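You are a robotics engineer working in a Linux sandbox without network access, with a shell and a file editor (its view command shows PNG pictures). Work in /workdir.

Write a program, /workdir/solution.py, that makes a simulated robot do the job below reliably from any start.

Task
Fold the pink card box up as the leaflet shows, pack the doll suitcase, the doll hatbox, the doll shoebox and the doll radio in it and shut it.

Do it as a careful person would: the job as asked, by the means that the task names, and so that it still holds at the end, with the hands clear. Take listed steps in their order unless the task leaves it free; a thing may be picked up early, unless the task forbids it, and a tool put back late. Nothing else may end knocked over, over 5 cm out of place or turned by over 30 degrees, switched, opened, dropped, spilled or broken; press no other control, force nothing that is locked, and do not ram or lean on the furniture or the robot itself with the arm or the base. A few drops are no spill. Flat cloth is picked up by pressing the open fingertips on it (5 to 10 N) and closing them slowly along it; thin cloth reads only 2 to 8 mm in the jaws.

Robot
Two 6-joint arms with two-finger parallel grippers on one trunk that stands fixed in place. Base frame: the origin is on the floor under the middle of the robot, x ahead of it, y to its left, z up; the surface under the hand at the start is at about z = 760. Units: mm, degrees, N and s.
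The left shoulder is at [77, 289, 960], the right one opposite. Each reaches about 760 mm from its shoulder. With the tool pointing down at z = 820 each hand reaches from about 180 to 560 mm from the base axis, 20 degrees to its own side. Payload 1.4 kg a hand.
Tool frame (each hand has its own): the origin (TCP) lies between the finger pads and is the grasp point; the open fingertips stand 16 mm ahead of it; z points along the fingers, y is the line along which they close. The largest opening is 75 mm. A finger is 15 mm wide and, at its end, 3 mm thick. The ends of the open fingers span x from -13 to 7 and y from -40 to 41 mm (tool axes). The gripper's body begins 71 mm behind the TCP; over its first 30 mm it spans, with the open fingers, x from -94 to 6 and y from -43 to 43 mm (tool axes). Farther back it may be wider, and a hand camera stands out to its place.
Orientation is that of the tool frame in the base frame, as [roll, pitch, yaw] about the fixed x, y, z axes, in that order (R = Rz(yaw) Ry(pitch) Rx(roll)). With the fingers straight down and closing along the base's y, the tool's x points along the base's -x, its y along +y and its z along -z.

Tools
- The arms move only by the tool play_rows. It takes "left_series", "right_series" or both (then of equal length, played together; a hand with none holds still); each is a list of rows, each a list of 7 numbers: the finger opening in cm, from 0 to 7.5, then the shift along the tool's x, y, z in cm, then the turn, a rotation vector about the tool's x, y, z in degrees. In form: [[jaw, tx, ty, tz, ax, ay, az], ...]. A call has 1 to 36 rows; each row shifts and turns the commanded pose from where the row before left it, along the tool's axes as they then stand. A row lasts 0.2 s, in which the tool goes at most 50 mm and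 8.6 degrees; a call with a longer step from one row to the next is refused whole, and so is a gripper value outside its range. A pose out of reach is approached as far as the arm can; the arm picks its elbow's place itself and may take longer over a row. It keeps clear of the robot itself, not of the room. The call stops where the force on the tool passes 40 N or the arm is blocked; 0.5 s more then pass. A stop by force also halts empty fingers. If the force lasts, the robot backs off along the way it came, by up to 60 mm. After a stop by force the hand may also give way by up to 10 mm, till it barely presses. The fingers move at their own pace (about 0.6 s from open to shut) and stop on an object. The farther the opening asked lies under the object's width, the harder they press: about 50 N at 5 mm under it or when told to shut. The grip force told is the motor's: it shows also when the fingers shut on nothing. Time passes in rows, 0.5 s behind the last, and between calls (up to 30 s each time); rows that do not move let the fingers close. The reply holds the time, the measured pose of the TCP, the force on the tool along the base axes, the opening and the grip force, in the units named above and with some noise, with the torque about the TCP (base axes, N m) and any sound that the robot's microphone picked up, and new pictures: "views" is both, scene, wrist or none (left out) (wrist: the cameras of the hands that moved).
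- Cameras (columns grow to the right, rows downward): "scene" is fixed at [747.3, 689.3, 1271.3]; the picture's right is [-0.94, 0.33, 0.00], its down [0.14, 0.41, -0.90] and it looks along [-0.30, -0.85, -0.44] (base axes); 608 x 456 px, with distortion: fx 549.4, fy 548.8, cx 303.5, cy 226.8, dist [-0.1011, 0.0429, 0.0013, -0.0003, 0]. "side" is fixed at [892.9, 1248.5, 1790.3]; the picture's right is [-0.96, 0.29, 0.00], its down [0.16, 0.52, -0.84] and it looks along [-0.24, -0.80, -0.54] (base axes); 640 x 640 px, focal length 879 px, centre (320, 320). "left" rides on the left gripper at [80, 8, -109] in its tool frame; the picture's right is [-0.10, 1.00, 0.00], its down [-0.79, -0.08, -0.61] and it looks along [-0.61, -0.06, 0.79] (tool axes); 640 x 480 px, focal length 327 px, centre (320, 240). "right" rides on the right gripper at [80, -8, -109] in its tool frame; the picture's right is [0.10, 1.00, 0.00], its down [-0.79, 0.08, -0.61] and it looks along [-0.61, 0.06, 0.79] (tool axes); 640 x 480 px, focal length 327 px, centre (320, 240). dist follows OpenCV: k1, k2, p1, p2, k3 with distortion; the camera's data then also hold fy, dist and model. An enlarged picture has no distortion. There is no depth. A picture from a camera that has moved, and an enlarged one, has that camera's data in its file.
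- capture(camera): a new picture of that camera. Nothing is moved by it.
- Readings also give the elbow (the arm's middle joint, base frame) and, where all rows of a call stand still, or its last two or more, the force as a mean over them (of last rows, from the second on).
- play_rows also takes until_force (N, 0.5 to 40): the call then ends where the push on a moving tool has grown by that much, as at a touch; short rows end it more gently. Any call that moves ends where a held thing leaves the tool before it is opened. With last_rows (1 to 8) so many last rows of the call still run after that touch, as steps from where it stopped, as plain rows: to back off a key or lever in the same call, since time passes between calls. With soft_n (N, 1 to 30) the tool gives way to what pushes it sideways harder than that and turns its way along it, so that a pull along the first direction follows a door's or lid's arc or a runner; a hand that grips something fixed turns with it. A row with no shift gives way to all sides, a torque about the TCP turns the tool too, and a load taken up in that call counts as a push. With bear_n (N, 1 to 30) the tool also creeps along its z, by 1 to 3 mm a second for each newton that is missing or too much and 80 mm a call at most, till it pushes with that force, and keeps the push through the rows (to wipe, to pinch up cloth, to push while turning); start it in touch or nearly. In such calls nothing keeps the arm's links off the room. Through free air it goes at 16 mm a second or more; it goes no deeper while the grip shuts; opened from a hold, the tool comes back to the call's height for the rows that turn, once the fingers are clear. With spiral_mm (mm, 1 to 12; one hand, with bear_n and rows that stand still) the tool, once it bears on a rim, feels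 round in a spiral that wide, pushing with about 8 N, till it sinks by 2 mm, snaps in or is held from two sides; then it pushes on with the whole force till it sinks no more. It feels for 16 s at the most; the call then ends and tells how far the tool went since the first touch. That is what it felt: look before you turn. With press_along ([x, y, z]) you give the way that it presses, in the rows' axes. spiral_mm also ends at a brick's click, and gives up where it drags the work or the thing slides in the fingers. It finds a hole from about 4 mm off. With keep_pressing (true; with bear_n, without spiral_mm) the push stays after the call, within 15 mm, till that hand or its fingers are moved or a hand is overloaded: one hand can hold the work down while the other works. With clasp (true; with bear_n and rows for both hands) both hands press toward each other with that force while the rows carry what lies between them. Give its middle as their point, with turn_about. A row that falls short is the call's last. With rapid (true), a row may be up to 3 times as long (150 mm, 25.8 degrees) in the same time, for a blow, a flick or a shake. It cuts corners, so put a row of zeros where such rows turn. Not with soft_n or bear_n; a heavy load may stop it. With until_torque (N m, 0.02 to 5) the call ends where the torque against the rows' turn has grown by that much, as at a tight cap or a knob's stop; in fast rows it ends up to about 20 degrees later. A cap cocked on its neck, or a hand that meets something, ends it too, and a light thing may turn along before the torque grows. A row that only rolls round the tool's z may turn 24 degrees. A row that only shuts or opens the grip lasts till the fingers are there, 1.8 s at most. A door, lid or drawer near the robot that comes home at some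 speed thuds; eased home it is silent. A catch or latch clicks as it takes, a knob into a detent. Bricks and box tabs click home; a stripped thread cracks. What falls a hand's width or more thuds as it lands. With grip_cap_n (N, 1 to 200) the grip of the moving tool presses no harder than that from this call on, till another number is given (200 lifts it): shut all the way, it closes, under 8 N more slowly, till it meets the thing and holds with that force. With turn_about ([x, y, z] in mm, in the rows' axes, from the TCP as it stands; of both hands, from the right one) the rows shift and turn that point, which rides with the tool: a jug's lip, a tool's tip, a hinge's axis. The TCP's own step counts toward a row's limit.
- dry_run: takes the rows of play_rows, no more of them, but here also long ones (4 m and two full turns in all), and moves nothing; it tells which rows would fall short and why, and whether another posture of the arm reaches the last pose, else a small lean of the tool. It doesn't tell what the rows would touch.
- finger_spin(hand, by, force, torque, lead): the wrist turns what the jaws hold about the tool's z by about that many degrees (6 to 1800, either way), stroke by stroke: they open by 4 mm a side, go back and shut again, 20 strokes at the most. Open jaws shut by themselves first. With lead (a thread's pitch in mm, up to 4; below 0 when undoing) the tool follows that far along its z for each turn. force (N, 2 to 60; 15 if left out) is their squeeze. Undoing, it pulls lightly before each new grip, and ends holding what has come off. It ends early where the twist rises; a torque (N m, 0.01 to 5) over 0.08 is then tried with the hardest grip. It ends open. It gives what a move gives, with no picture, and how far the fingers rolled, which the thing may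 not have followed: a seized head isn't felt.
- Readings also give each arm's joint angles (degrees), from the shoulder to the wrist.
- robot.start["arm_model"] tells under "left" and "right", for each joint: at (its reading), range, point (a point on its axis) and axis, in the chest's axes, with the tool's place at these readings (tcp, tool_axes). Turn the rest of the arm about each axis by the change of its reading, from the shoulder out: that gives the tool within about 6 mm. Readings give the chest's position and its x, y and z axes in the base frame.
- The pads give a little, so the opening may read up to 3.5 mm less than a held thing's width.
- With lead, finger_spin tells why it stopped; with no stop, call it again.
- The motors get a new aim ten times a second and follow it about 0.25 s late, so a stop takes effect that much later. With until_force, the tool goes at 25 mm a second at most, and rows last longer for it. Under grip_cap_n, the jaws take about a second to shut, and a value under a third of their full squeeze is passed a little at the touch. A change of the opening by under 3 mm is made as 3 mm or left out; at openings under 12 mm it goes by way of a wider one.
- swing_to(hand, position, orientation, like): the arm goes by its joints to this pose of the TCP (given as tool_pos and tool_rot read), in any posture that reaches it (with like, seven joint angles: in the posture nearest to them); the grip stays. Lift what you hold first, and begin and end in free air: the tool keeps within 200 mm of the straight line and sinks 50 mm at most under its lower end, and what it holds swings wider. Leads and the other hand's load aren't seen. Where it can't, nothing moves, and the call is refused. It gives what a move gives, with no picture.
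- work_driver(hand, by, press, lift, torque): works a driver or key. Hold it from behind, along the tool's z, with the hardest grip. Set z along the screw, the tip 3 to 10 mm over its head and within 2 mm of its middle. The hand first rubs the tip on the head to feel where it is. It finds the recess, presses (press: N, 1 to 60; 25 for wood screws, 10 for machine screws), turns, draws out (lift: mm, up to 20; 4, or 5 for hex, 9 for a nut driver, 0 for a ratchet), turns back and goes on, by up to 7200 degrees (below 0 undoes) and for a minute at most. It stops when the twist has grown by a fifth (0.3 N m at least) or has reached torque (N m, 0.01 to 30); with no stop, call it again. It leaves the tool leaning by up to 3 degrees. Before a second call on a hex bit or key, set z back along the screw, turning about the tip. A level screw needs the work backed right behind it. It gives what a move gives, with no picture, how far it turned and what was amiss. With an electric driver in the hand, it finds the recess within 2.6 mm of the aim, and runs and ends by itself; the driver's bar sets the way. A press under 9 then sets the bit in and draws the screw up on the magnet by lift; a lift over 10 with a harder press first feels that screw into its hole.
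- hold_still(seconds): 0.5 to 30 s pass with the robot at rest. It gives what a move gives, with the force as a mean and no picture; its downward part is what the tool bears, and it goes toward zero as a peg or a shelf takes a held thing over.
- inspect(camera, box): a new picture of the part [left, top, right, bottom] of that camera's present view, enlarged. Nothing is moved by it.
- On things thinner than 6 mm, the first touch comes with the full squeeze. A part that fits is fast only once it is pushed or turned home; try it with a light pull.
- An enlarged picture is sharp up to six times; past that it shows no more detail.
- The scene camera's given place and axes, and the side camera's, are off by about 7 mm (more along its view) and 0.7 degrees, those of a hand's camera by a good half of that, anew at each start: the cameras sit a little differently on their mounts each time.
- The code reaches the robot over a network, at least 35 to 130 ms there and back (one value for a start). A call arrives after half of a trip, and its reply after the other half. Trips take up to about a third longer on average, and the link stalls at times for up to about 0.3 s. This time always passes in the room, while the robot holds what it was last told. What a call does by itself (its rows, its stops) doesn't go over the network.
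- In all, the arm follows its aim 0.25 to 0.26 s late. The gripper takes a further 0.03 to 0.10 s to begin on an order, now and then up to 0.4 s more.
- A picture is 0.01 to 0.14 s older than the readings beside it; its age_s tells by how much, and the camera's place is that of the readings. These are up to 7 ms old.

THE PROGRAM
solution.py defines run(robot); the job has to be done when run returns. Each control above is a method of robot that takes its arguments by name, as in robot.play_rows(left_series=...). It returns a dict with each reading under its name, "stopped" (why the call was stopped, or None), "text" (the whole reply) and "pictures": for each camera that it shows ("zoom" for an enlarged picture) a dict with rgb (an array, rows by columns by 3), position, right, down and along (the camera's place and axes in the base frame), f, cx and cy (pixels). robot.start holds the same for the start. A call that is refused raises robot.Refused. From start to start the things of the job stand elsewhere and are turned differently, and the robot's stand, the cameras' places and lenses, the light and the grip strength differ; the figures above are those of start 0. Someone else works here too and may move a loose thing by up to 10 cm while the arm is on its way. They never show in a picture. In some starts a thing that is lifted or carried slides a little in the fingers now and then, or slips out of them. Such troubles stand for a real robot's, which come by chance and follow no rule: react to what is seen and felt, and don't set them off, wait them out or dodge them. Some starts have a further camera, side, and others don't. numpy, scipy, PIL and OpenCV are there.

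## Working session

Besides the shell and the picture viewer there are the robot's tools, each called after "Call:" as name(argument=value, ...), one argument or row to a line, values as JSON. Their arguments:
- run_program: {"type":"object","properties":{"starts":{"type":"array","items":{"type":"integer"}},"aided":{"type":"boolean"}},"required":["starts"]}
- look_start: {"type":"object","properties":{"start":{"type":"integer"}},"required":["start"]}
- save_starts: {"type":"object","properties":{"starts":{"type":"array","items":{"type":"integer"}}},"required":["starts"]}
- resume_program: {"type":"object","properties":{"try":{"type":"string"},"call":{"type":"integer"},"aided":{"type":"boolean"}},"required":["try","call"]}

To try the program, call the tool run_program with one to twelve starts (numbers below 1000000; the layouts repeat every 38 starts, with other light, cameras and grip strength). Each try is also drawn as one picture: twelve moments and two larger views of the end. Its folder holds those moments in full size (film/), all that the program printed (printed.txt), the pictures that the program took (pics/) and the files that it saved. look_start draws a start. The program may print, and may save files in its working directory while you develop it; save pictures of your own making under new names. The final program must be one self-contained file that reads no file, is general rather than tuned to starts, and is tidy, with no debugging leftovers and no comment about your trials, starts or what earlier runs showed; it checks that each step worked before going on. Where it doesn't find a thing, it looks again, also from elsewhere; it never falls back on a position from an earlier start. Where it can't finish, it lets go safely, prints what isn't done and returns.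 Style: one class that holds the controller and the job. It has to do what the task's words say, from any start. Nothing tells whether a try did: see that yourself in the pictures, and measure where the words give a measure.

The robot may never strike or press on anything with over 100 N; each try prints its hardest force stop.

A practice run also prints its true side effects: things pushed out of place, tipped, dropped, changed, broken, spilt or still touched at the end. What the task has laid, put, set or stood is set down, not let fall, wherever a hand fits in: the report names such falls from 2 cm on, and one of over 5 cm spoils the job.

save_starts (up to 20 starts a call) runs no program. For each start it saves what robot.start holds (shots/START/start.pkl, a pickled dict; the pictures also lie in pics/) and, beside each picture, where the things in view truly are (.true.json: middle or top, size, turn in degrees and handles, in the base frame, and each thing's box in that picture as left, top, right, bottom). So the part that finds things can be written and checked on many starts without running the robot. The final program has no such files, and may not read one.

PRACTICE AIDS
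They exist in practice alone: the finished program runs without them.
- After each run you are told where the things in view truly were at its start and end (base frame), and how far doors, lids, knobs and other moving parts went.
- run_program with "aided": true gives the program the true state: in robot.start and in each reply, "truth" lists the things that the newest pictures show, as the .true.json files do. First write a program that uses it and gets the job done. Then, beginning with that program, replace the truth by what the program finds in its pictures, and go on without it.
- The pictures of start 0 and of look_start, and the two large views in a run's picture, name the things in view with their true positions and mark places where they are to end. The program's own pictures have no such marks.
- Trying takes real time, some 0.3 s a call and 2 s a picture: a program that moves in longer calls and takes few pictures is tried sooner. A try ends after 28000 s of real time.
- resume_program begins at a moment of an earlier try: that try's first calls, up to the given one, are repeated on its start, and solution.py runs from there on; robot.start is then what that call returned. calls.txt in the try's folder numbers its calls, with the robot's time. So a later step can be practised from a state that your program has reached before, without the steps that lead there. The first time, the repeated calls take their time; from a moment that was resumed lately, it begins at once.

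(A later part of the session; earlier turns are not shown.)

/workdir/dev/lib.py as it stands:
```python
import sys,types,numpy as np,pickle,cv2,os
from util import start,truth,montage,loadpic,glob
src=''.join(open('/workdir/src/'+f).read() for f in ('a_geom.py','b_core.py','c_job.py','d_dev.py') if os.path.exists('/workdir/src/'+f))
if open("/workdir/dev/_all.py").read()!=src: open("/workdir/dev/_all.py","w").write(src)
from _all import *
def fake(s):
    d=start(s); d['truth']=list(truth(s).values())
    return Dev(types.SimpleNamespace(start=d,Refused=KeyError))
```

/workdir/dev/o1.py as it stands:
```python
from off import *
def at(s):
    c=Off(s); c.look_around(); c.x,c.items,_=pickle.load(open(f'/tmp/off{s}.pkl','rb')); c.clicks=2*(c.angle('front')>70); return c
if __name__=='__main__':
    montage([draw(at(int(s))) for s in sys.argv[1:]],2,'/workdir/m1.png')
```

```bash
cd /workdir/src && sed -n 464,1011p c_job.py | cut -c1-260 | head -c 29500
```

```text
    @staticmethod
    def prods(axes, direction, least, best):
        """Those of some tool axes in which the shut fingers' tip goes ahead in a level direction, with the tip, the lean
        of the fingers' leading face and a merit."""
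        balls, tips = hand_balls(0), foremost(axes, unit(direction - .5 * Z))
        above = (balls[(balls[:, 3] == 0) & (balls[:, 2] < -10), :3] - tips[:, None]) @ np.swapaxes(axes, 1, 2)
        lean = atan2(-above @ direction, above[..., 2]).min(1)
        good = (lean > least) & (above[..., 2].min(1) > 0)
        return axes[good], tips[good], lean[good], -.08 * abs(lean[good] - best) - .06 * acos(-axes[good, 2, 2])

    def back_moves(self, top=88):
        """Moves that lift the lid by a wing."""
        shapes = [self.shape(back=a, lid=6) for a in np.linspace(self.angle('back'), top, 7)[1:]]
        return [self.grip(name, shapes, 50, pivot=True, region=MIDDLE, press=-16 * Z) for name in ('wingL', 'wingR')]

    def break_back(self, moves, _):
        """Lifts the lid and lets it come back, so that it stays ajar."""
        hand, move = self.arrange(moves)
        self.take(hand, move, 12)
        self.follow(hand, move.places[2:], move.axes[2:], forces=[1.7 * turns[NUMBER['lid']][:, 2] for turns, _ in move.shapes[2:]], step=7)
        self.follow(hand, move.places[-2:3:-1], move.axes[-2:3:-1], step=8)
        self.let_go(hand)
        self.look(back=28, lid=2)

    def on_panel(self, name, y, gap=0., **creases):
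        """A point over the middle of a panel's outer face, after changes of the creases."""
        turns, shifts = self.shape(**creases)
        return turns[NUMBER[name]] @ [0, y, -gap] + shifts[NUMBER[name]]

    def lid_move(self):
        """A move in which the shut fingertips go under the lid's end and lead it over. Then they open and stand on it.
        The rear one presses the box down at the lid's crease, and the hand turns about that to shut the lid."""
        slopes, backs, rest = np.array([AJAR, AJAR, 82, 95]), np.linspace(self.angle('back'), 88, 5), self.angle('lid')
        axes = about(X, AJAR - 90) @ about(Z, self.random.uniform(-40, 40, 2500)) @ self.upright(Y, (0, 0), 40, 2500)[0]
        axes, tips, lean, merit = self.prods(axes, -Y, 4, 20)
        back, lid, inward = np.array([(backs[0], rest, 22)] * 3 + [(a, max(rest, 10), 24) for a in backs[1:]] +
                                     [(90, 27, 32), (90, 40, 45), (90, 52, 58)], float).T
        total = back + lid
        along, normal = np.c_[0 * back, cos(total), sin(total)], np.c_[0 * back, -sin(total), cos(total)]
        corner = 71.5 * Y + 1.5 * Z + 48 * np.c_[0 * back, cos(back), sin(back)] + 135.5 * along - 3.5 * normal
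        corner[:2] += [(16 + 40 * max(cos(total[0] + self.angle('flap')), 0)) * Y + 15 * Z, 14 * Y]
        slope, shift = np.minimum(lean[:, None], 90 - total), self.random.uniform(-25, 25, len(axes))
        places = corner - inward[:, None] * np.stack([0 * slope, sin(slope), cos(slope)], -1) - apply(axes, tips)[:, None]
        forces = (normal + np.outer(np.clip(total - 110, 0, 15) / -30, [1, 1, 1]) * along) * (TORQUE / (135 - inward))[:, None]
        sole, stride = foremost(axes, -about(X, AJAR - 90) @ Z), np.outer(38 * np.sign(axes[:, 1, 1]), Y)
        turned = about(X, slopes - AJAR) @ axes[:, None]
        spots = np.array([self.on_panel('lid', 128, gap, back=89, lid=a) for a, gap in zip(slopes, (5, 0, 0, 0))])
        stances = spots + (2 * apply(axes, stride) * X)[:, None] - apply(turned, (sole + stride)[:, None])
        return SimpleNamespace(places=np.concatenate([places, stances], 1) + np.outer(shift, X)[:, None], tip=tips, heel=sole + stride, toe=sole - stride,
                               axes=np.concatenate([axes[:, None].repeat(len(back), 1), turned], 1), jaws=np.r_[0 * back, [74] * 4],
                               shapes=[self.shape(back=a, lid=b) for a, b in zip([*back, 89, 89, 89, 89], [*lid, AJAR - 4, *slopes[1:]])],
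                               merit=merit - .04 * abs(shift), touch=('lid', 'flap', 'back'), skip=(), region=RIM, press=3 * Y - 16 * Z,
                               forces=forces, release=len(back) + 2, loads={-2: -20 * Z}, sequel=self.tuck_move())

    def tuck_move(self):
        """A move in which the upright fingers' face carries the flap's edge over the front wall."""
        axes, tips, lean, merit = (part[:2500] for part in self.prods(self.leans(58, 20000), Y, 2, 9))
        rest = min(self.angle('flap'), 75)
        flaps = np.r_[rest, rest, np.linspace(rest, 114, 5)]
        shapes = [self.shape(back=89, lid=AJAR, flap=a) for a in flaps]
        edges = np.array([self.on_panel('flap', 293.5, back=89, lid=AJAR, flap=a) for a in flaps])
        edges[:2] += [-26 * Y + 15 * Z, -12 * Y]
        shift = self.random.uniform(-40, 40, len(axes))
        places = edges + (np.outer(shift, X) + 13 * (np.outer(np.tan(np.radians(lean)), Y) - Z) - apply(axes, tips))[:, None]
        turns, bending = np.array([turns[NUMBER['flap']] for turns, _ in shapes]), TORQUE / 40 * np.sqrt((flaps - rest) / (114 - rest))
        forces = bending[:, None] * turns[:, :, 2] - (2 + bending * np.interp(flaps, [55, 75, 90, 114], [1, .6, .2, -.2]))[:, None] * turns[:, :, 1]
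        return SimpleNamespace(places=places, axes=axes[:, None], tip=tips, jaws=0 * flaps, shapes=shapes, forces=forces, lean=lean,
                               merit=merit - .03 * abs(shift) - .5 * np.maximum(lean - 16, 0), touch=('top', 'inner', 'lid'), skip=('flap',))

    def stand(self, hand, move, key, force, offset):
        """Takes the hand that stands on the lid to one of its poses, and gives the lid's angle that the hand shows."""
        self.follow(hand, move.places[key] + offset, move.axes[key], forces=force, tip=.7 * move.heel + .3 * move.toe, step=5)
        _, y, z = self.point(hand, move.toe) - self.point(hand, move.heel)
        self.trace('stand', round(atan2(-y, z)), self.point(hand, move.heel), self.point(hand, move.toe))
        return atan2(-y, z)

    def tuck_flap(self, hand, move, offset):
        """While a hand stands on the lid, the other bends the flap in and keeps it so until it has gone down behind the
        front wall. Tells whether it has."""
        other, tuck = self.arrange([self.tuck_move()], busy=hand)
        self.update(self.snapshots(), [], [])
        lag = self.lead(other, tuck.places[1:2], [0 * Z], tuck.tip) * [0, 0, 1]
        for k in range(2, len(tuck.places)):
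            self.follow(other, tuck.places[k] + lag, forces=tuck.forces[k], tip=tuck.tip)
            if k == 3:
                self.stand(hand, move, -3, -4.5 * Y - 14 * Z, offset)
        lag = self.lead(other, tuck.places[-1:], tuck.forces[-1:], tuck.tip, offset=lag)
        self.follow(other, tuck.places[-1] + lag, forces=tuck.forces[-1] + 2 * Z, tip=tuck.tip)
        self.stand(hand, move, -2, -4.5 * Y - 20 * Z, offset)
        place = self.stay(other)
        lift = max(66 - self.point(other, tuck.tip)[2], 5) * (Z - sin(tuck.lean) * Y) - 4 * Y
        self.lead(other, [place + lift], [2 * Z], tuck.tip)
        self.follow(other, [self.stay(other) - 20 * Y + 5 * Z, place + 40 * Z - 55 * Y], tip=tuck.tip, step=7)
        self.x[CREASES] = self.angles(lid=self.stand(hand, move, -2, -1 * Y - 12 * Z, offset), flap=80)
        pictures = self.snapshots()
        for _ in range(2):
            if self.update(pictures, ['flap'], [])[1]:
                pictures += self.vantage(['flap'], pictures)
            else:
                break
        return self.angle('flap') > 80

    def shut_lid(self, moves, _):
        """One hand brings the lid over and stands on it. The other, which held the box until then, tucks the flap in.
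        Behind the front wall, the flap springs against it and holds the lid."""
        hand, move = self.arrange(moves)
        self.follow(hand, move.places[1], move.axes[1], tip=move.tip, step=8)
        self.follow(hand, move.places[2:-4], forces=move.forces[2:], tip=move.tip, step=6)
        self.follow(hand, move.places[-4], jaws=74, forces=move.forces[-1], tip=move.toe, step=5)
        self.x[CREASES] = self.angles(back=89, lid=AJAR - 4)
        if (move.places[-4] - self.tool(hand)[0]) @ unit(move.forces[-1]) > 22:
            self.follow(hand, move.places[-5::-1], jaws=0, tip=move.tip, step=6)
            raise Trouble("the lid doesn't go between the walls")
        self.update(self.snapshots(), [], ['lid'])
        offset = self.lead(hand, [move.places[-4]], [about(X, AJAR - 90) @ Z * -2.5], move.toe)
        self.x[CREASES] = self.angles(back=89, lid=self.stand(hand, move, -3, -2 * Y - 9 * Z, offset))
        hold, self.hold = self.hold, None
        self.follow(hold.hand, hold.places[1] + [0 * Z, 8 * Z - 4 * Y, 25 * Z - 50 * Y], tip=hold.tip, step=7)
        for _ in range(4):
            self.update(self.snapshots(), [], ['lid', 'flap'])
            if self.tuck_flap(hand, move, offset):
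                self.stand(hand, move, -1, -15 * Z, offset)
                break
            self.x[CREASES] = self.angles(lid=self.stand(hand, move, -3, -2 * Y - 9 * Z, offset), flap=58)
        self.follow(hand, self.stay(hand) + [0 * Z, 50 * Z], step=6)
        self.look(back=88, lid=93, flap=88)
        self.bring({hand: (PARK, 75) for hand in SIDE})
        self.look(back=self.angle('back'), lid=self.angle('lid'))

    # ------------------------------------------------------------ packing

    def item_frame(self, name):
        """An item's axes and the middle of its foot, in the box frame."""
        (axes, origin), pose = self.box_frame(), self.items[name]
        return about(Z, pose[2] - self.x[2]), (np.r_[pose[:2], TABLE + pose[3]] - origin) @ axes

    def put(self, name, foot, yaw):
        """Takes it that an item stands at a pose of the box frame."""
        self.items[name] = np.r_[in_room(self.x[None, BOX], foot[None])[0, 0, :2], yaw + self.x[2], foot[2]]

    def packed(self, name):
        axes, foot = self.item_frame(name)
        points = (item_outline(name) @ axes.T + foot)[:, :2]
        return abs(np.clip(points, *STOWAGE) - points).max() < 5

    def picks(self, name, count=4000):
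        """Moves in which a hand takes an item from where it lies. Their grips are tool poses in the item's frame."""
        (axes, foot), size, moves = self.item_frame(name), ITEMS[name][0], []
        for yaw, width in ((0, size[1]), (90, size[0])):
            yaws = self.random.uniform(0, 360, count) if name == 'hatbox' else yaw + self.random.choice([0., 180.], count)
            pitches, rolls = self.random.uniform(-45, 45, count), self.random.uniform(-11, 11, count) * self.random.random(count)
            tools = about(Z, yaws) @ about(Y, pitches) @ about(X, rolls) @ DOWN
            heights = 3.5 + abs(sin(rolls)) * (width / 2 + 12) - apply(tools, foremost(tools, -Z))[:, 2]
            grips = apply(tools, [1, 0, -9]) * [1, 1, 0] + np.outer(heights, Z)
            moves.append(SimpleNamespace(
                places=np.stack([grips + 35 * (Z - tools[..., 2]), grips], 1) @ axes.T + foot, axes=(axes @ tools)[:, None],
                jaws=[min(width + 30, 75)] * 2, shapes=[self.shape()] * 2, touch=(), skip=(name, 'low things'), grip=grips, tool=tools,
                merit=-.08 * abs(pitches) - .2 * abs(rolls) - max(width - 50, 0) / 3, width=width))
        return moves

    def lays(self, name, feet, yaws, merit, touch, count=1500):
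        """Moves that set an item down at one of some poses of the box frame, in a grip that can take it up."""
        moves = []
        for pick, hand in product(self.picks(name), SIDE):
            numbers, _, merits = self.options(hand, pick, 60)
            if len(numbers) > 2 and len(feet):
                which, pose = self.random.integers(len(numbers), size=count), self.random.integers(len(feet), size=count)
                grips, tools, turns = pick.grip[numbers[which]], pick.tool[numbers[which]], about(Z, yaws[pose])
                places = (apply(turns, grips) + feet[pose])[:, None] + [68 * Z, 0 * Z]
                moves.append(varied(pick, places=places, axes=(turns @ tools)[:, None], jaws=[pick.width + 12] * 2, hands=[hand],
                                    merit=merits[which] + merit[pose], grip=grips, tool=tools, foot=feet[pose], yaw=yaws[pose],
                                    wide=pick.jaws[0], item=name, touch=touch))
        return moves

    def rake_moves(self, name):
        """Moves in which the shut fingers press on an item and draw it toward the near part of the place where the items lay."""
        pose, (axes, origin), tools = self.items[name], self.box_frame(), self.leans(66, 30000)
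        way = np.r_[self.home + 35 * unit(arm_foot(min(SIDE, key=lambda hand: -SIDE[hand] * pose[1]))[:2] - self.home) - pose[:2], 0]
        way *= min(1, 60 / np.linalg.norm(way))
        swept, tips = item_points(name, pose) + np.multiply.outer([.5, 1], way)[:, None], foremost(tools, -Z)
        if np.linalg.norm(way) < 15 or min(self.item_gap(other, swept).min() for other in self.items if other != name) < 2:
            return []
        top = self.item_frame(name)[1] + ITEMS[name][0][2] * Z
        places = top + np.outer([0, 0, 1, 1], way @ axes) + np.outer([30, 0, 0, 30], Z) - apply(tools, tips)[:, None]
        return [SimpleNamespace(places=places, axes=tools[:, None], tip=tips, jaws=[0] * 4, shapes=[self.shape()] * 4, touch=(), skip=(name,),
                                merit=-.1 * acos(-tools[:, 2, 2]), item=name, way=way, anywhere=True)]

    def rake(self, moves):
        """Draws an item nearer."""
        hand, move = self.arrange(moves)
        name, pose = move.item, self.items[move.item]
        self.spot(name, hand)
        places = move.places + np.r_[self.items[name][:2] - pose[:2], 0] @ self.box_frame()[0]
        if np.linalg.norm(places[0] - move.places[0]) > 15:
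            raise Moved(f'the {name} has moved')
        places[1:3] += self.lead(hand, [places[1] + 9 * Z], [0 * Z], move.tip) * [1, 1, .5]
        self.follow(hand, places[[1, 1, 2]], forces=np.outer([0, 1, 2], unit(places[2] - places[1])) - np.outer([2, 5, 5], Z), tip=move.tip)
        self.follow(hand, [self.stay(hand), places[3]], tip=move.tip, step=6)
        self.items[name] = self.items[name] + np.r_[move.way / 2, 0]
        self.spot(name, hand)

    def pack_moves(self, name, count=6000):
        """Moves that set an item down in a free corner of the box or, failing that, on one that is packed."""
        packed = [other for other in self.items if other != name and self.packed(other)]
        feet = np.c_[self.random.uniform(*STOWAGE + [[15], [-15]], (count, 2)), np.full(count, 3.5)]
        for k, other in enumerate(packed):
            feet[k:60:len(packed)] = self.item_frame(other)[1] + (ITEMS[other][0][2] + 1) * Z
        yaws = 90 * self.random.integers(4, size=count) + self.random.normal(0, 12 if name != 'hatbox' else 45, count)
        points, stacked = item_outline(name) @ about(Z, -yaws) + feet[:, None], feet[:, 2] > 10
        walls = np.minimum(points[..., :2] - STOWAGE[0], STOWAGE[1] - points[..., :2]).min(1)
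        others = np.min([self.item_gap(other, in_room(self.x[None, BOX], points)[0]).min(1) for other in self.items if other != name], 0)
        good = (walls.min(1) > 0) & (others > np.where(stacked, 0, 5)) & (feet[:, 2] < 28)
        merit = .3 * np.minimum(others, 14) - (.4 - .1 * len(packed)) * abs(walls - 5).sum(1) - 14 * stacked
        return self.lays(name, feet[good], yaws[good], merit[good], packed) or self.rake_moves(name)

    def spot(self, name, hand):
        """Looks for an item near where it should be, and then everywhere."""
        picture = self.shoot(hand)
        self.study(picture)
        views = [self.view(picture)]
        if not any(self.fit_item(name, views, self.items[name], reach) for reach in (45, 130)):
            self.seek(name)
            raise Moved(f'the {name} was not in its place')

    def seek(self, name):
        pictures = []
        for count in (2, 4, 6):
            pictures += self.survey(count)
            if self.find_items([name], pictures):
                return
        raise GivenUp(f"the {name} isn't to be seen")

    def carry(self, moves):
        """Takes an item up and sets it down elsewhere."""
        hand, move, q, _ = self.choose(moves)
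        name, pose = move.item, self.items[move.item]

        def pick():
            axes, foot = self.item_frame(name)
            return np.array([move.grip + 35 * (Z - move.tool[:, 2]), move.grip]) @ axes.T + foot, axes @ move.tool

        def holding():
            return abs(self.opening(hand) - move.width) < 9

        def set_down(places, axes):
            self.follow(hand, places, axes, step=6)
            self.clamp(hand, move.jaws[1])
            self.follow(hand, places[0], step=8)

        self.unpin()
        places, axes = pick()
        self.bring({hand: (self.joints(hand, places[0], axes)[0], move.wide), OTHER[hand]: (PARK, 75)})
        for _ in range(2):
            self.spot(name, hand)
            if (abs(self.items[name] - pose)[:3] > [20, 20, 15]).any():
                raise Moved(f'the {name} has moved')
            places, axes = pick()
            self.follow(hand, places[0], axes, step=6)
        offset = self.lead(hand, [.35 * places[0] + .65 * places[1]], [0 * Z], TIP)
        self.lead(hand, places[1:], [0 * Z], TIP, offset=offset)
        if self.tool(hand)[0][2] < places[1, 2] + 6:
            self.clamp(hand, 0, 14)
        if not holding():
            self.clamp(hand, min(self.opening(hand) + 8, 75))
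            self.follow(hand, places[0], step=8)
            self.spot(name, hand)
            raise Trouble(f'the fingers missed the {name}')
        try:
            self.follow(hand, [places[1] + 20 * Z, places[0]], step=7)
            self.bring({hand: (q[0], 0)}, margin=20)
            self.confirm()
            set_down(move.places, move.axes)
        except Trouble:
            if holding():
                places, axes = pick()
                self.bring({hand: (self.joints(hand, places[0], axes)[0], 0)}, margin=20)
                set_down(places, axes)
            else:
                self.fallen.add(name)
                self.withdraw()
                self.seek(name)
            raise
        self.fallen.discard(name)
        self.put(name, move.foot, move.yaw)
        self.spot(name, hand)

    # ------------------------------------------------------------ making room

    def wall_grips(self, shapes):
        """Moves in which a hand takes the box by a wall that stands, and goes with it through these shapes."""
        return [self.grip(name, shapes, 65) for name in ('sideL', 'sideR', 'front') if self.angle(name) > 70]

    def within_reach(self, poses, moves, count=90):
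        """For each hand and pose of the box, roughly how many variants of these moves it can do."""
        found = {hand: np.zeros(len(poses)) for hand in SIDE}
        for move in moves:
            keep, axes = self.random.permutation(len(move.merit))[:8 * count], np.broadcast_to(move.axes, move.places.shape + (3,))
            keys = np.unique(np.linspace(1, len(move.jaws) - 1, 4).round().astype(int))
            for k in keys:
                balls = hand_balls(round(move.jaws[k]))
                centres = move.places[keep, k, None] + balls[:, :3] @ np.swapaxes(axes[keep, k], 1, 2)
                gaps = self.card_gaps(centres, balls[:, 3] + LOOSE[:len(balls)], move.shapes[k], move.skip)
                keep = keep[np.min([gap + 4.5 * (name in move.touch) for name, gap in gaps.items()], 0) > 1.5]
            places, axes = move.places[keep[:count]], axes[keep[:count]]
            for hand in getattr(move, 'hands', SIDE):
                pose, number = np.indices((len(poses), len(places))).reshape(2, -1)
                for k in keys:
                    turns = about(Z, poses[:, 2])[pose]
                    place, tool = apply(turns, places[number, k]) + np.c_[poses[pose, :2], 0 * pose + TABLE], turns @ axes[number, k]
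                    good = inverse(hand, place, tool)[1] > 9
                    for *centre, radius in BULK:
                        good[good] = self.field[cells(place[good] + tool[good] @ centre)] > radius
                    pose, number = pose[good], number[good]
                found[hand] += np.bincount(pose, np.exp(.25 * move.merit[keep[number]]), len(poses))
        return found

    def chances(self, poses, moves):
        """For each pose of the box, a rough chance that the arms can do one of these moves."""
        def chance(*moves, count=90):
            return {hand: found / (found + 1.5) for hand, found in self.within_reach(poses, moves, count).items()}

        def with_help(move):
            helps = [chance(*self.holds(move), count=50)] + [chance(move.sequel) for _ in range(hasattr(move, 'sequel'))]
            both = [able * np.prod([other[OTHER[hand]] for other in helps], 0) for hand, able in chance(move).items()]
            return np.max(both, 0) * self.card_clear(poses, move)

        if not moves or hasattr(moves[0], 'anywhere'):
            return np.ones(len(poses))
        return np.max([with_help(move) for move in moves] if hasattr(moves[0], 'region') else list(chance(*moves).values()), 0)

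    def tilt(self):
        """With its front wall up, the box is slid on its front edge, so that the lid clears low things."""
        return 7 * (self.angle('front') > 70)

    def ways(self, stride):
        """A lattice of poses of the box, with so many mm between them, and what it costs to slide it to each."""
        points, lifted = card_points(self.shape()), card_points(tilted(self.shape(), self.tilt()))
        middle = (points.max(0) + points.min(0)) / 2 * [1, 1, 0]
        steps = np.stack(np.meshgrid(*[np.arange(-16, 17) * stride] * 2, np.arange(0, 360, stride / 1.8), indexing='ij'), -1)
        poses = (self.x[BOX] + steps).reshape(-1, 3)
        poses[:, :2] += (about(Z, self.x[2]) @ middle - about(Z, poses[:, 2]) @ middle)[:, :2]
        origin = np.ravel_multi_index((16, 16, 0), steps.shape[:3])
        room, near = np.full(len(poses), -1.), np.arange(len(poses))
        hits = (self.room_gaps(in_room(self.x[None, BOX], lifted)) == 0).sum()
        for every in (23, 5, 1):
            near = near[(self.field[cells(in_room(poses[near], lifted[::every]))] == 0).sum(1) <= hits]
        gaps = self.room_gaps(in_room(poses[near], lifted))
        near, gaps = near[(gaps == 0).sum(1) <= hits], gaps[(gaps == 0).sum(1) <= hits]
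        feet = in_room(poses[near], np.c_[PANELS['base'][3] * .8, np.zeros(4)])
        room[near] = np.minimum(gaps.min(1) - (gaps == 0).sum(1), self.table[cells(feet[..., :2])].min(1))
        grips = sum(self.within_reach(poses[near], self.wall_grips([]), 40).values())
        toll = np.full(len(poses), np.inf)
        toll[near] = (np.maximum(22 - room[near], 0) / 5) ** 3 + 12 / (grips + .01)
        toll, cost = toll.reshape(steps.shape[:3]), np.full(steps.shape[:3], np.inf)
        cost.flat[origin], strides = 0, np.linalg.norm(np.indices((3, 3, 3)) - 1, axis=0)
        for _ in range(45):
            cost = np.minimum(cost, ndimage.grey_erosion(cost, structure=-strides, mode='wrap') + toll)
        return poses, cost

    def make_room(self, groups):
        """Slides the box to a pose in which a step of the first group can be done, and as many later steps as may be."""
        self.unpin()
        for stride in (18., 9., 12.):
            poses, cost = self.ways(stride)
            node = self.best_place(groups, poses, cost)
            if node is not None:
                return self.slide(poses[self.way_back(cost, node)])
        raise Trouble('the box has no place where the arms reach it')

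    def best_place(self, groups, poses, cost):
        """The pose of a lattice in which the most steps can be done in a row, if there is one."""
        near = np.nonzero((cost.ravel() < 900) & (cost.ravel() > 0))[0]
        points = in_room(poses[near], card_points(self.shape()))
        room = np.minimum(self.room_gaps(points).min(1), self.table[cells(points[..., :2])].min(1) + 15)
        merit, chance, job = np.minimum(room, 30) / 15 - cost.flat[near] / 60, np.minimum(room / 8, 1), self.supposing()
        for group in groups:
            keep = np.argsort(-merit - 6 * chance)[:1200]
            near, merit, chance = near[keep], merit[keep], chance[keep]
            if chance.max(initial=0) < .05:
                break
            for rank, row in enumerate(-np.sort([-job.chances(poses[near], step.moves(job)) for step in group], 0)):
                chance = chance * row
                merit = merit + chance + (np.log(chance + 1e-9) if group is groups[0] and rank == 0 else 0)
            job = job.supposing(**{name: angle for step in group for name, angle in step.after.items()})
        best = 0, None
        for _ in range(min(10, len(near))):
            node = near[merit.argmax()]
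            best = max(best, (self.supposing(poses[node]).steps_in_reach(groups), node), key=lambda pair: pair[0])
            if best[0] >= min(sum(map(len, groups)), (chance > .3).sum() * 99 + len(groups[0])):
                break
            merit -= 3 * np.exp(-(((poses[near] - poses[node]) / [40, 40, 15]) ** 2).sum(1))
        return best[1]

    def steps_in_reach(self, groups):
        """How many steps can be done in a row where the box stands."""
        job, count = self, 0
        for group in groups:
            able = [job.can(step) for step in group]
            count += sum(able)
            if not all(able):
                break
            job = job.supposing(**{name: angle for step in group for name, angle in step.after.items()})
        return count

    def can(self, step):
        try:
            return bool(self.choose(step.moves(self)))
        except OutOfReach:
            return False

    @staticmethod
    def way_back(cost, node):
        """The lattice's poses on the cheapest way to one of them."""
        way, moves = [node], np.indices((3, 3, 3)).reshape(3, -1) - 1
        while cost.flat[way[0]] > 0:
            around = np.ravel_multi_index(np.array(np.unravel_index(way[0], cost.shape))[:, None] + moves, cost.shape, mode='wrap')
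            way.insert(0, around[np.where(around == way[0], np.inf, cost.flat[around] + np.linalg.norm(moves, axis=0)).argmin()])
        return way[1:]

    def shift_box(self, pose):
        """Takes it that the box has come to a pose, with the items in it."""
        frames = {name: self.item_frame(name) for name in self.items if self.packed(name)}
        self.x[BOX] = pose
        for name, (axes, foot) in frames.items():
            self.put(name, foot, atan2(axes[1, 0], axes[0, 0]))

    def slide(self, poses):
        """Slides the box through poses on the table, as far as one grip goes at a time."""
        while len(poses):
            (axes, origin), frames = self.box_frame(), self.shape()
            steps = [(np.eye(3), 0 * Z)] + [(axes.T @ new, (place - origin) @ axes) for new, place in map(self.box_frame, poses)]

            def grips(count):
                shapes = [(step, tilted(frames, self.tilt())) for step in steps[:count + 1]] + [(steps[count], frames)]
                return self.wall_grips([(swing @ turns, shifts @ swing.T + shift) for (swing, shift), (turns, shifts) in shapes])

            reached = [np.cumprod(self.joints(hand, move.places[:500], move.axes[:500])[1] > 9, 1).sum(1) - 3
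                       for move in grips(len(poses)) for hand in SIDE]
            for count in range(np.clip(np.sort(np.ravel(reached))[-15], 1, len(poses)), 0, -1):
                try:
                    hand, move = self.arrange(grips(count))
                    break
                except OutOfReach:
                    continue
            else:
                raise Trouble('no hand can slide the box on')
            self.take(hand, move)
            self.follow(hand, move.places[2:], move.axes[2:], step=8)
            self.shift_box(poses[count - 1])
            poses = poses[count:]
            self.let_go(hand)
            self.doubt(BOX, [8, 8, 3])
            self.look()

    # ------------------------------------------------------------ the job

    def steps(self):
        """The job, in groups of steps. The steps of a group may be taken in any order, unless one needs another."""
        def task(name, done, moves, action, needs=None, **after):
            return SimpleNamespace(name=name, done=done, moves=moves, action=action, needs=needs, after=after, tries=0, passed=False)

        def fold(name, least, rest, moves, action, title='', **more):
            def done():
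                step.passed = self.angle(name) >= (.75 * least if step.passed else least)
                return step.passed

            step = task(name + title, done, lambda job: moves(job, step.tries), action, name + ' ajar' if not title else None, **{name: rest}, **more)
            return step

        def ajar(name):
            return fold(name, 4.5, 10, lambda job, tries: job.ajar_moves(name, tries), self.set_ajar, ' ajar')

        def pack(name):
            return task(name, lambda: self.packed(name) and name not in self.fallen, lambda job: job.pack_moves(name),
                        lambda moves, _: (self.rake if moves and hasattr(moves[0], 'way') else self.carry)(moves))

        sides = [fold(name, 76, 90, lambda job, _, name=name: [job.edge_stroke(name, 176, 32)], self.fold_
```

```bash
cd /workdir/src && sed -n 234,250p c_job.py; echo ......; sed -n 938,1011p c_job.py; cat d_dev.py e19.py; cat ../dev/o4.py
```

```text
            if angle > 168:
                break

    def fold_flat(self, moves, _):
        """Pushes a panel that is ajar up and over, and lets it come back."""
        hand, move = self.arrange(moves)
        force, tip = TORQUE / move.length, move.tips[6]
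        self.follow(hand, move.places[1] - [0 * Z, Z], move.axes[1], forces=[0 * Z, -Z], tip=tip, step=6)
        inward = force * np.interp(move.angles, [15, 45, 80, 135], [2.1, 1.8, 1.1, 1])
        upward = force * np.interp(move.angles, [0, 15, 40, 90, 135], [0, .45, .4, 0, -1.3])
        forces, rest = np.outer(upward, Z) - np.outer(inward, move.out), self.angle(move.name)
        if rest > 30:
            forces *= np.clip((move.angles - rest) / (.6 * rest + 30), .1, 1)[:, None]
        if move.squash:
            self.follow(hand, move.places[2:11], jaws=move.jaws[2:11], forces=forces[:9], tip=tip, step=3)
            with suppress(Stopped):
                self.squash(hand, move)
......
                        lambda moves, _: (self.rake if moves and hasattr(moves[0], 'way') else self.carry)(moves))

        sides = [fold(name, 76, 90, lambda job, _, name=name: [job.edge_stroke(name, 176, 32)], self.fold_flat) for name in ('sideL', 'sideR')]
        ears = [fold(name, 78, 90, lambda job, _, name=name: [job.ear_move(name)], self.fold_ear) for name in ('rearL', 'rearR', 'earL', 'earR')]
        roll = task('front wall', lambda: self.clicks > 1 and self.angle('front') > 75, lambda job: [job.tab_move() if job.angle('front') > 80 else job.roll_move()],
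                    self.roll_front, 'front ajar', front=90, top=81, inner=99)
        wings = [fold(name, 86, 95, lambda job, _, name=name: [job.edge_stroke(name, 176, 15, 8)], self.fold_flat) for name in ('wingL', 'wingR')]
        flap = fold('flap', 42, 55, lambda job, tries: [job.edge_stroke('flap', 108 + 8 * tries)], self.fold_flat)
        back = fold('back', 14, 28, lambda job, _: job.back_moves(), self.break_back, lid=2)
        lid = task('lid', lambda: self.angle('back') + self.angle('lid') > 173, lambda job: [job.lid_move()], self.shut_lid, back=90, lid=90)
        return [sides + [ajar('sideL'), ajar('sideR')], ears, [ajar('front'), roll],
                wings + [flap, ajar('wingL'), ajar('wingR'), ajar('flap')], [back], [pack(name) for name in ITEMS], [lid]]

    def advance(self, groups):
        """Takes a step of the first group, or moves the box so that one can be taken."""
        for step in 3 * sorted(groups[0], key=lambda step: step.tries):
            if step.tries == 5:
                raise GivenUp(f'the {step.name} did not come right')
            with suppress(OutOfReach):
                self.trace('STEP', step.name)
                self.unsure = list(step.after)
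                step.action(step.moves(self), step.tries)
                step.tries += 1
                if step.done():
                    self.failed = {hand: [] for hand in SIDE}
                return
        self.unsure = []
        self.make_room(groups)

    def withdraw(self):
        """Lets go and lifts the hands off the work."""
        hold, self.hold = self.hold, None
        for hand in sorted(SIDE, key=lambda hand: bool(hold) and hand == hold.hand):
            if self.tool(hand)[0][2] < 90 or self.clearance(hand, self.reading(hand), self.opening(hand), skip=('arm',)) < 3:
                with suppress(Stopped):
                    self.follow(hand, self.stay(hand))
                    place, axes = self.tool(hand)
                    if self.opening(hand) > 2:
                        self.clamp(hand, min(self.opening(hand) + 18, 75))
                    self.follow(hand, [place + 12 * (Z - axes[:, 2]), place + 60 * Z - 25 * axes[:, 2]], step=7)

    def work(self):
        """Takes the steps until all are done. One that has come undone is taken again."""
        def to_do():
            left = [[step for step in group if not step.done()] for group in groups]
            names = [step.name for group in left for step in group]
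            return [part for group in left for later in (False, True) if (part := [step for step in group if (step.needs in names) == later])]

        groups, troubles, upset = [], 0, False
        try:
            self.look_around()
            groups = self.steps()
            for _ in range(90):
                try:
                    if upset:
                        self.withdraw()
                        self.look(**{name: self.angle(name) for name in self.unsure})
                        upset = False
                    if not to_do():
                        break
                    self.advance(to_do())
                except Trouble as trouble:
                    print(trouble)
                    troubles, upset = troubles + (.3 if isinstance(trouble, Moved) else 1), True
                    if troubles > 10:
                        raise GivenUp('too much goes wrong') from trouble
        except (GivenUp, Trouble) as trouble:
            print(trouble)
            self.withdraw()
        with suppress(Trouble):
            self.unpin()
            self.bring({hand: (PARK, 75) for hand in SIDE})
        left = [step.name for group in to_do() for step in group] if groups else ['everything']
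        print('not done: ' + ', '.join(left) if left else 'the box is folded, packed and shut')


import pickle, time, os, inspect, traceback
np.set_printoptions(precision=1, suppress=True, linewidth=220)
TRUE = {'front': 'front wall', 'top': 'wall top', 'inner': 'inner wall', 'back': 'back wall', 'lid': 'lid', 'flap': 'lid flap',
        'sideR': 'right side', 'sideL': 'left side', 'earR': 'right front ear', 'earL': 'left front ear',
        'rearR': 'right back ear', 'rearL': 'left back ear', 'wingR': 'right lid wing', 'wingL': 'left lid wing'}
T0 = time.time()


def slim(p):
    return {k: (cv2.imencode('.png', v)[1] if k == 'rgb' else v) for k, v in p.items() if k != 'image'}


class Spy:
    def __init__(self, robot, job):
        self.robot, self.job, self.start, self.Refused = robot, job, robot.start, robot.Refused

    def __getattr__(self, name):
        def call(**k):
            r = getattr(self.robot, name)(**k); j = self.job
            j.calls += 1
            if name != 'dry_run': j.take_truth(r)
            if name == 'play_rows':
                ex = [l for l in r['text'].split('\n') if l and not l.startswith(('t:', 'left_', 'right_', 'chest', 'stops so far')) and 'joints allow' not in l]
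                if ex: j.say('   !!', j.calls, [e[:130] for e in ex], loud=False)
            return r
        return call


class Dev(BoxJob):
    record, quiet = True, True

    def __init__(self, robot):
        self.tr, self.calls, self.looks, self.shown = {}, 0, 0, {}
        super().__init__(Spy(robot, self))
        self.take_truth(robot.start)

    def say(self, *a, loud=False):
        with open('log.txt', 'a') as f: print(*a, file=f)
        if loud or not self.quiet: print(*a)

    def trace(self, *a):
        self.say('     ', *a)

    def take_truth(self, reply):
        self.fresh = {t['name'].replace('pink card box', '').strip(): t for t in reply.get('truth', [])}
        self.tr.update(self.fresh)

    def ta(self):
        out = []
        for n, m in TRUE.items():
            if m in self.tr and abs(self.tr[m]['now'] - self.shown.get(n, 0)) > .9:
                self.shown[n] = self.tr[m]['now']; out.append(f"{n}={self.shown[n]:.0f}")
        if '' in self.tr and abs(self.tb() - self.shown.get('box', 0)).max() > 1.5:
            self.shown['box'] = self.tb(); out.append(f'box {self.tb()}')
        return ' '.join(out)

    def tb(self):
        t = self.tr['']; return np.array([*t['centre'][:2], t['yaw']])

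    def true_angles(self):
        return np.array([self.tr[TRUE[n]]['now'] if TRUE.get(n) in self.tr else self.angle(n) for n in NAMES])

    def status(self, hand, tag='', tip=(0, 0, 15)):
        p, R = self.tool(hand); g, G = self.tool(hand, self.goal[hand])
        F = self.box_frame()[0].T @ np.array(self.reply[hand + '_contact_force'])
        self.say(f'{self.calls:3d} {tag} tip', p + R @ tip, 'err', p + R @ tip - g - G @ tip, 'F', F, 'w', self.opening(hand), self.ta(), f"t={self.reply['t']:.0f}/{time.time() - T0:.0f}")

    def follow(self, hand, places, axes=None, jaws=None, forces=0., tip=(0, 0, 15), step=4):
        who = inspect.stack()[1].function
        try: super().follow(hand, places, axes, jaws, forces, tip, step)
        finally: self.status(hand, hand[0] + ' ' + who, tip)

    def choose(self, moves, busy=None):
        t = time.time(); r = super().choose(moves, busy); h, m, q, hold = r
        if inspect.stack()[1].function != 'can':
            self.say('   chose', h, 'q', q[1], f'lean {acos(-m.axes[1][2, 2]):.0f}', 'at', m.places[1], 'hold', hold and (hold.places[1], round(acos(-hold.axes[1][2, 2]))), f'{time.time() - t:.0f}s')
        return r

    def update(self, pictures, names, others):
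        self.looks += 1
        if self.record:
            pickle.dump(dict(x=self.x, P=self.P, names=names, others=others, items=self.items, clicks=self.clicks, bent=self.bent, pics=[slim(p) for p in pictures], true=self.true_angles(), tb=self.tb() if '' in self.tr else None, white=self.white,
                             who=[f.function for f in inspect.stack()[2:4]], calls=self.calls), open(f'look{self.looks:03d}.pkl', 'wb'))
        if not hasattr(self, 'tb0') and '' in self.tr: self.tb0 = self.x[BOX] - self.tb()
        quality, doubtful = super().update(pictures, names, others)
        wrong = [f'{n}:{a:.0f}/{b:.0f}' for n, a, b in zip(NAMES, self.angles(), self.true_angles()) if abs(a - b) > 4 or n in names]
        self.say(f'   look {self.looks} n{len(pictures)} q{100 * quality:.0f}', doubtful or '', 'off', (self.x[BOX] - self.tb() - self.tb0 + 180) % 360 - 180 if '' in self.tr else self.x[BOX], *wrong, self.ta())
        return quality, doubtful

    def fit_item(self, name, views, pose, reach=45):
        ok = super().fit_item(name, views, pose, reach); t = self.tr.get('doll ' + name)
        if t and name in self.items and self.table is not None:
            self.say('   item', name, ok, self.items[name], 'off', self.items[name][:2] - t['centre'][:2], round((self.items[name][2] - t['yaw'] + 90) % 180 - 90), 'z', t['centre'][2], 'tilt', t.get('tilt'))
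            if self.record and len(views) == 1: pickle.dump(dict(x=self.x, P=self.P, pics=[slim(views[0].picture)], white=self.white, name=name, pose=pose, t=t, items=self.items), open(f'spot{self.calls:03d}.pkl', 'wb'))
        return ok

    def settle(self, poses, pictures):
        if self.record:
            pickle.dump(dict(x=self.x, P=self.P, poses=poses, white=self.white, tb=self.tb() if '' in self.tr else None), open('survey.pkl', 'wb'))
            for k, p in enumerate(pictures): pickle.dump(slim(p), open(f'sv{k:02d}.pkl', 'wb'))
        ok = super().settle(poses, pictures)
        if '' in self.tr: self.say('   settled off', ok, (self.x[BOX] - self.tb() + 180) % 360 - 180)
        return ok

    def slide(self, poses):
        self.say('   slide from', self.x[BOX], 'to', poses[-1], 'in', len(poses)); super().slide(poses)

    def advance(self, groups):
        self.save(f'at{self.calls:03d}.pkl')
        if self.reply['t'] > 2100: raise GivenUp('DEV TIME')
        self.say(f'ADVANCE call {self.calls}', [s.name for s in groups[0]])
        try: super().advance(groups)
        except Trouble as e: self.say('TROUBLE', e); raise

    def save(self, name):
        if not self.record: return
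        keep = {k: getattr(self, k) for k in ('x', 'P', 'aim', 'goal', 'jaw', 'items', 'calls', 'tr', 'force', 'hold', 'tb0', 'white', 'clicks', 'looks', 'fallen', 'bent', 'home') if hasattr(self, k)}
        pickle.dump(keep, open(name, 'wb'))
        if not os.path.exists('room.pkl'):
            pickle.dump(dict(heights=np.float16(self.heights), table=np.float32(self.table), fixed={n: slim(p) | dict(rgb=np.zeros(p['rgb'].shape[:2] + (0,))) for n, p in self.fixed.items()}), open('room.pkl', 'wb'))

    def vantage(self, names, pictures):
        self.say('   vantage', names); return super().vantage(names, pictures)

    def load(self, folder, call):
        self.__dict__.update(pickle.load(open(f'{folder}/at{call:03d}.pkl', 'rb'))); self.__dict__.update(pickle.load(open(f'{folder}/room.pkl', 'rb')))
        self.field = distance_field(np.float32(self.heights)); self.take_truth(self.reply); self.look_around = lambda: None

    def go(self):
        try: self.work()
        except Exception: print(traceback.format_exc()[-900:])
        print(f"t={self.reply['t']:.0f} real {time.time() - T0:.0f} cpu {time.process_time():.0f}")


def run(robot):
    Dev(robot).go()
from o1 import *
for s in map(int,sys.argv[1:]):
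    c=at(s); setang(c,back=30,lid=2,flap=55); why(c); m=c.lid_move(); print(s,c.x[BOX],m.places.shape)
    for h in SIDE: c.options(h,m,24); c.options(h,m.sequel,60)
    del c.options
    try: h,v,q,hold=c.choose([m]); print('OK',h,q[-3]); print(v.places.round()); print([ (v.places[k]+v.axes[k]@v.heel,v.places[k]+v.axes[k]@v.toe) for k in (-4,-3,-2,-1)])
    except OutOfReach as e: print(e)
```

```bash
cd /workdir/src && grep -n "^    def \|^def \|^class " b_core.py && cat ../dev/off.py ../dev/offall.sh ../dev/o1.py
```

```text
13:class GivenUp(Exception):
17:class Trouble(Exception):
21:class OutOfReach(Trouble):
25:class Stopped(Trouble):
29:class Moved(Trouble):
33:class BoxJob:
34:    def __init__(self, robot):
52:    def reading(self, hand):
55:    def opening(self, hand):
58:    def angle(self, name):
61:    def angles(self, **changes):
67:    def shape(self, anchor='base', **changes):
74:    def supposing(self, pose=None, **creases):
82:    def box_frame(self, x=None):
86:    def arm_frame(self, hand, x=None):
94:    def tool(self, hand, q=None, x=None):
101:    def point(self, hand, tip):
106:    def joints(self, hand, place, tool):
113:    def mount(self, hand, x):
117:    def camera(self, picture, x):
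127:    def arm_balls(self, hand, q, opening):
137:    def shoot(self, name, box=None):
142:    def develop(self, name, picture):
150:    def arm_mask(self, picture, x):
170:    def view(self, picture):
177:    def card_cover(self, views, pose, angles):
180:    def find_box(self, pictures):
195:    def settle(self, poses, pictures):
212:    def find_items(self, names, pictures):
223:    def screened(self, view, place):
230:    def fit_item(self, name, views, pose, reach=45):
259:    def find_wires(self, pictures):
269:    def map_room(self, pictures, wires):
300:    def edge_marks(self, picture, x, reach, mask):
323:    def edge_misses(self, picture, x, marks):
348:    def fit(self, picture, x, reaches, mask):
364:    def guesses(self, picture, mask, count):
375:    def study(self, picture, guesses=0):
389:    def study_fingers(self, hand, pictures):
402:    def measure(self, miss, free, spread):
415:    def forget(self, which, spread):
419:    def doubt(self, which, spread):
424:    def card_gaps(self, centres, radii, frames, skip):
438:    def item_gap(self, name, points):
445:    def room_gaps(self, points):
450:    def gaps(self, hand, q, opening, frames=None, skip=(), other=None):
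469:    def apart(self, hand, q, opening, other_q, other_opening):
477:    def beam_gap(self, hand, q):
483:    def clearance(self, hand, q, opening, **options):
486:    def way_between(self, hand, start, end, opening, margin, other, tries):
517:    def rows(self, hand, goals, jaws, extra):
532:    def play(self, hand, goals, jaws, extra=0., resumes=3):
553:    def send(self, hand, rows, **options):
562:    def heed_stop(self):
569:    def stay(self, hand):
574:    def clamp(self, hand, jaw, force=200):
581:    def travel(self, hand, way, jaw):
596:    def aim_anew(self, hand):
607:    def push(self, hand, q, force, tip=(0, 0, 15)):
613:    def follow(self, hand, places, axes=None, jaws=None, forces=0., tip=(0, 0, 15), step=4):
632:    def leans(self, most=60, count=6000):
640:    def lookouts(self, hand, low, high, steep, count=60000):
651:    def in_sight(axes, eyes, points):
656:    def outlooks(self, count):
675:    def survey(self, count):
678:    def tiles(self, name):
686:    def calibrate(self, hand, count=4):
698:    def look_around(self):
722:    def card_shown(self, picture):
726:    def close_up(self, name):
735:    def edge_view(self, picture):
746:    def locate(self, views, panels):
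760:    def scan(self, views, names, inertia):
788:    def update(self, pictures, names, others):
804:    def snapshots(self):
808:    def vantage(self, names, pictures):
837:    def look(self, **expected):
"""offline dry run: ideal robot, no physics"""
from lib import *
import _all,sys,time,inspect,traceback
class Ideal:
    Refused=KeyError
    def __init__(s,st):
        s.start=st; s.q={h:np.array(st[h+'_joint angles'])[[0,1,3,4,5,6]] for h in SIDE}; s.w={h:75. for h in SIDE}; s.n=0; s.t=0; s.held={h:0 for h in SIDE}
    def dry_run(s,**k): return {"text":"every row is in reach"}
    def play_rows(s,left_series=None,right_series=None,**k):
        r={'stopped':None,'text':''}; s.n+=1; s.t+=.6+.2*len(left_series or right_series)
        for h,rows in (('left',left_series),('right',right_series)):
            for row in rows or []:
                if row[0]*10>s.held[h]: s.held[h]=0
                s.w[h]=max(row[0]*10,s.held[h])
            s.q[h]=s.c.pending.get(h,s.c.goal[h])
            r[h+'_joint angles']=np.insert(s.q[h],2,0); r[h+'_grip_width']=s.w[h]; r[h+'_contact_force']=[0,0,0]
        return r
class Off(BoxJob):
    verbose=True
    def __init__(c,s):
        d=start(s); r=Ideal(d); super().__init__(r); r.c=c; c.s=s; c.log=[]
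        t=truth(s)['pink card box']; c.x[BOX]=[*t['centre'][:2],t['yaw']]
        h,c.table,c.items=pickle.load(open(f'/workdir/dev/real/{s}.pkl' if os.path.exists(f'/workdir/dev/real/{s}.pkl') else f'/workdir/dev/maps/{s}.pkl','rb')); c.field=distance_field(h); c.h=h; c.home=np.mean([p[:2] for p in c.items.values()],0)
        c.t0=time.time()
    def say(c,*a):
        c.log.append(' '.join(map(str,a)))
        if c.verbose: print(*a,flush=True)
    def trace(c,*a):
        if a[0]=='STEP': c.step=a[1]
    def look_around(c):
        for h in SIDE: c.goal[h]=PARK; c.aim[h]=forward(h,PARK); c.robot.q[h]=PARK
        c.reply=c.robot.play_rows(left_series=[[7.5,0,0,0,0,0,0]])
    def look(c,**e):
        c.x[CREASES]=c.angles(**e); c.robot.t+=1
        if e: c.say(f'  {c.step}', 'ok', c.last, f't={c.robot.t:.0f} real {time.time()-c.t0:.0f}')
        if 'inner' in e: c.clicks=2; c.x[CREASES]=c.angles(front=90,top=81,inner=99)
    def update(c,*a): return 1,[]
    def snapshots(c): return []
    def choose(c,moves,busy=None):
        r=super().choose(moves,busy); c.last=r[0]; return r
    def spot(c,*a,**k): return True
    pending={}
    def play(c,hand,goals,*a):
        c.pending={hand:np.reshape(goals,(-1,6))[-1]}; super().play(hand,goals,*a); c.pending={}
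    def clamp(c,hand,jaw,force=200):
        f=inspect.stack()[1].frame.f_locals
        if jaw==0 and hasattr(f.get('move'),'width'): c.robot.held[hand]=f['move'].width
        return super().clamp(hand,jaw,force)
    def rake(c,moves):
        m=moves[0]; p=c.items[m.item].copy(); super().rake(moves); c.items[m.item]=p+np.r_[m.way,0]; c.say('  rake ok',m.item,c.last)
    def carry(c,moves):
        super().carry(moves); c.say('  carried',moves[0].item,c.last, f't={c.robot.t:.0f} real {time.time()-c.t0:.0f}')
    def slide(c,poses):
        c.say('  slide from',c.x[BOX],'to',poses[-1],'in',len(poses),f'real {time.time()-c.t0:.0f}'); super().slide(poses)
    def advance(c,groups):
        try: super().advance(groups)
        except Trouble as e: c.say('  TROUBLE',[s.name for s in groups[0]],e); c.nt=getattr(c,'nt',0)+1
        if getattr(c,'nt',0)>2: raise GivenUp('too many troubles')
def setang(c,**k): c.x[CREASES]=c.angles(**k)
def why(c):
    """print why variants fail"""
    def options(hand, move, count):
        r=BoxJob.options(c,hand,move,count)
        q,room=c.joints(hand,move.places,move.axes); ok=np.nonzero(room.min(1)>5)[0][:60]
        print('  opt',hand,len(r[0]),'reach',(room.min(1)>5).sum(),'/',len(room), 'best',r[2][:1])
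        if len(r[0])<12 and len(ok):
            for k,(jaw,shape) in enumerate(zip(move.jaws,move.shapes)):
                g=c.gaps(hand,q[ok,k],jaw,shape,skip=('arm',*move.skip))
                bad={n:(round(float(v.max()),1),round(float((v>(-3 if n in move.touch else 1.5)).mean()),2)) for n,v in g.items() if (v>(-3 if n in move.touch else 1.5)).mean()<.5}
                if bad: print('     key',k,bad)
        elif len(ok)==0: print('     room per key',room.max(0).round(0))
        return r
    c.options=options
def draw(c,extra=()):
    im=cv2.applyColorMap(np.uint8(np.clip(c.h/330,0,1)*255),cv2.COLORMAP_TURBO)[...,::-1].copy(); im[c.table>0]=90; im[:36,73:247]//=2
    im=cv2.resize(im,None,fx=3,fy=3,interpolation=cv2.INTER_NEAREST)
    px=lambda p:np.int32(((p[...,:2]-CORNER[:2])/CELL*3+1)[...,::-1])
    for pose,col in [(c.x[BOX],(255,150,170)),*[(e,(0,255,0)) for e in extra]]:
        fr=c.shape()
        for k,n in enumerate(NAMES):
            o=PANELS[n][3]@fr[0][k][:,:2].T+fr[1][k]; cv2.polylines(im,[px(in_room(np.array([pose]),o)[0])],True,col,1)
    for n,p in c.items.items(): cv2.polylines(im,[px(item_points(n,p))],True,(255,255,0),1)
    for h in SIDE: cv2.circle(im,px(arm_foot(h)).tolist(),5,(255,0,0),-1)
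    im=im[570:0:-1,780:90:-1].copy(); cv2.putText(im,str(c.s),(2,22),0,.8,(255,255,255)); return im
def real(run,s,call):
    '''an ideal robot in the state that a real run had'''
    f=glob.glob(f'/workdir/runs/{run}*_start{s}')[0]; c=Off(s%38)
    c.__dict__.update(pickle.load(open(f'{f}/at{call:03d}.pkl','rb'))); c.__dict__.update(pickle.load(open(f'{f}/room.pkl','rb'))); c.h=np.float32(c.heights); c.field=distance_field(c.h)
    c.robot.q=dict(c.goal); c.robot.w=dict(c.jaw); c.look_around=lambda:None
    c.reply=c.robot.play_rows(left_series=[[c.jaw['left']/10,0,0,0,0,0,0]]); return c
def whyway(c):
    def bring(ends,margin=10):
        try: return BoxJob.bring(c,ends,margin)
        except Trouble:
            for h,(q,j) in ends.items():
                for tag,qq,jj in (('start',c.reading(h),c.jaw[h]),('end',q,j)):
                    g=c.gaps(h,qq,max(j,c.jaw[h])); print('   way',h,tag,qq.round(),{k:round(float(v)) for k,v in g.items() if v<15})
            raise
    c.bring=bring
if __name__=='__main__':
    for s in map(int,sys.argv[1:]):
        c=Off(s); print('== layout',s,c.x[BOX],flush=True)
        try: c.work()
        except Exception: print(traceback.format_exc()[-1200:])
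        pickle.dump((c.x,c.items,c.log),open(f'/tmp/off{s}.pkl','wb'))
#!/bin/bash
export OMP_NUM_THREADS=1 OPENBLAS_NUM_THREADS=1
python -c "import lib"
for s in ${@:-$(seq 0 37)}; do echo $s; done | xargs -P2 -I{} sh -c 'python off.py {} > /tmp/off{}.txt 2>&1'
from off import *
def at(s):
    c=Off(s); c.look_around(); c.x,c.items,_=pickle.load(open(f'/tmp/off{s}.pkl','rb')); c.clicks=2*(c.angle('front')>70); return c
if __name__=='__main__':
    montage([draw(at(int(s))) for s in sys.argv[1:]],2,'/workdir/m1.png')
```

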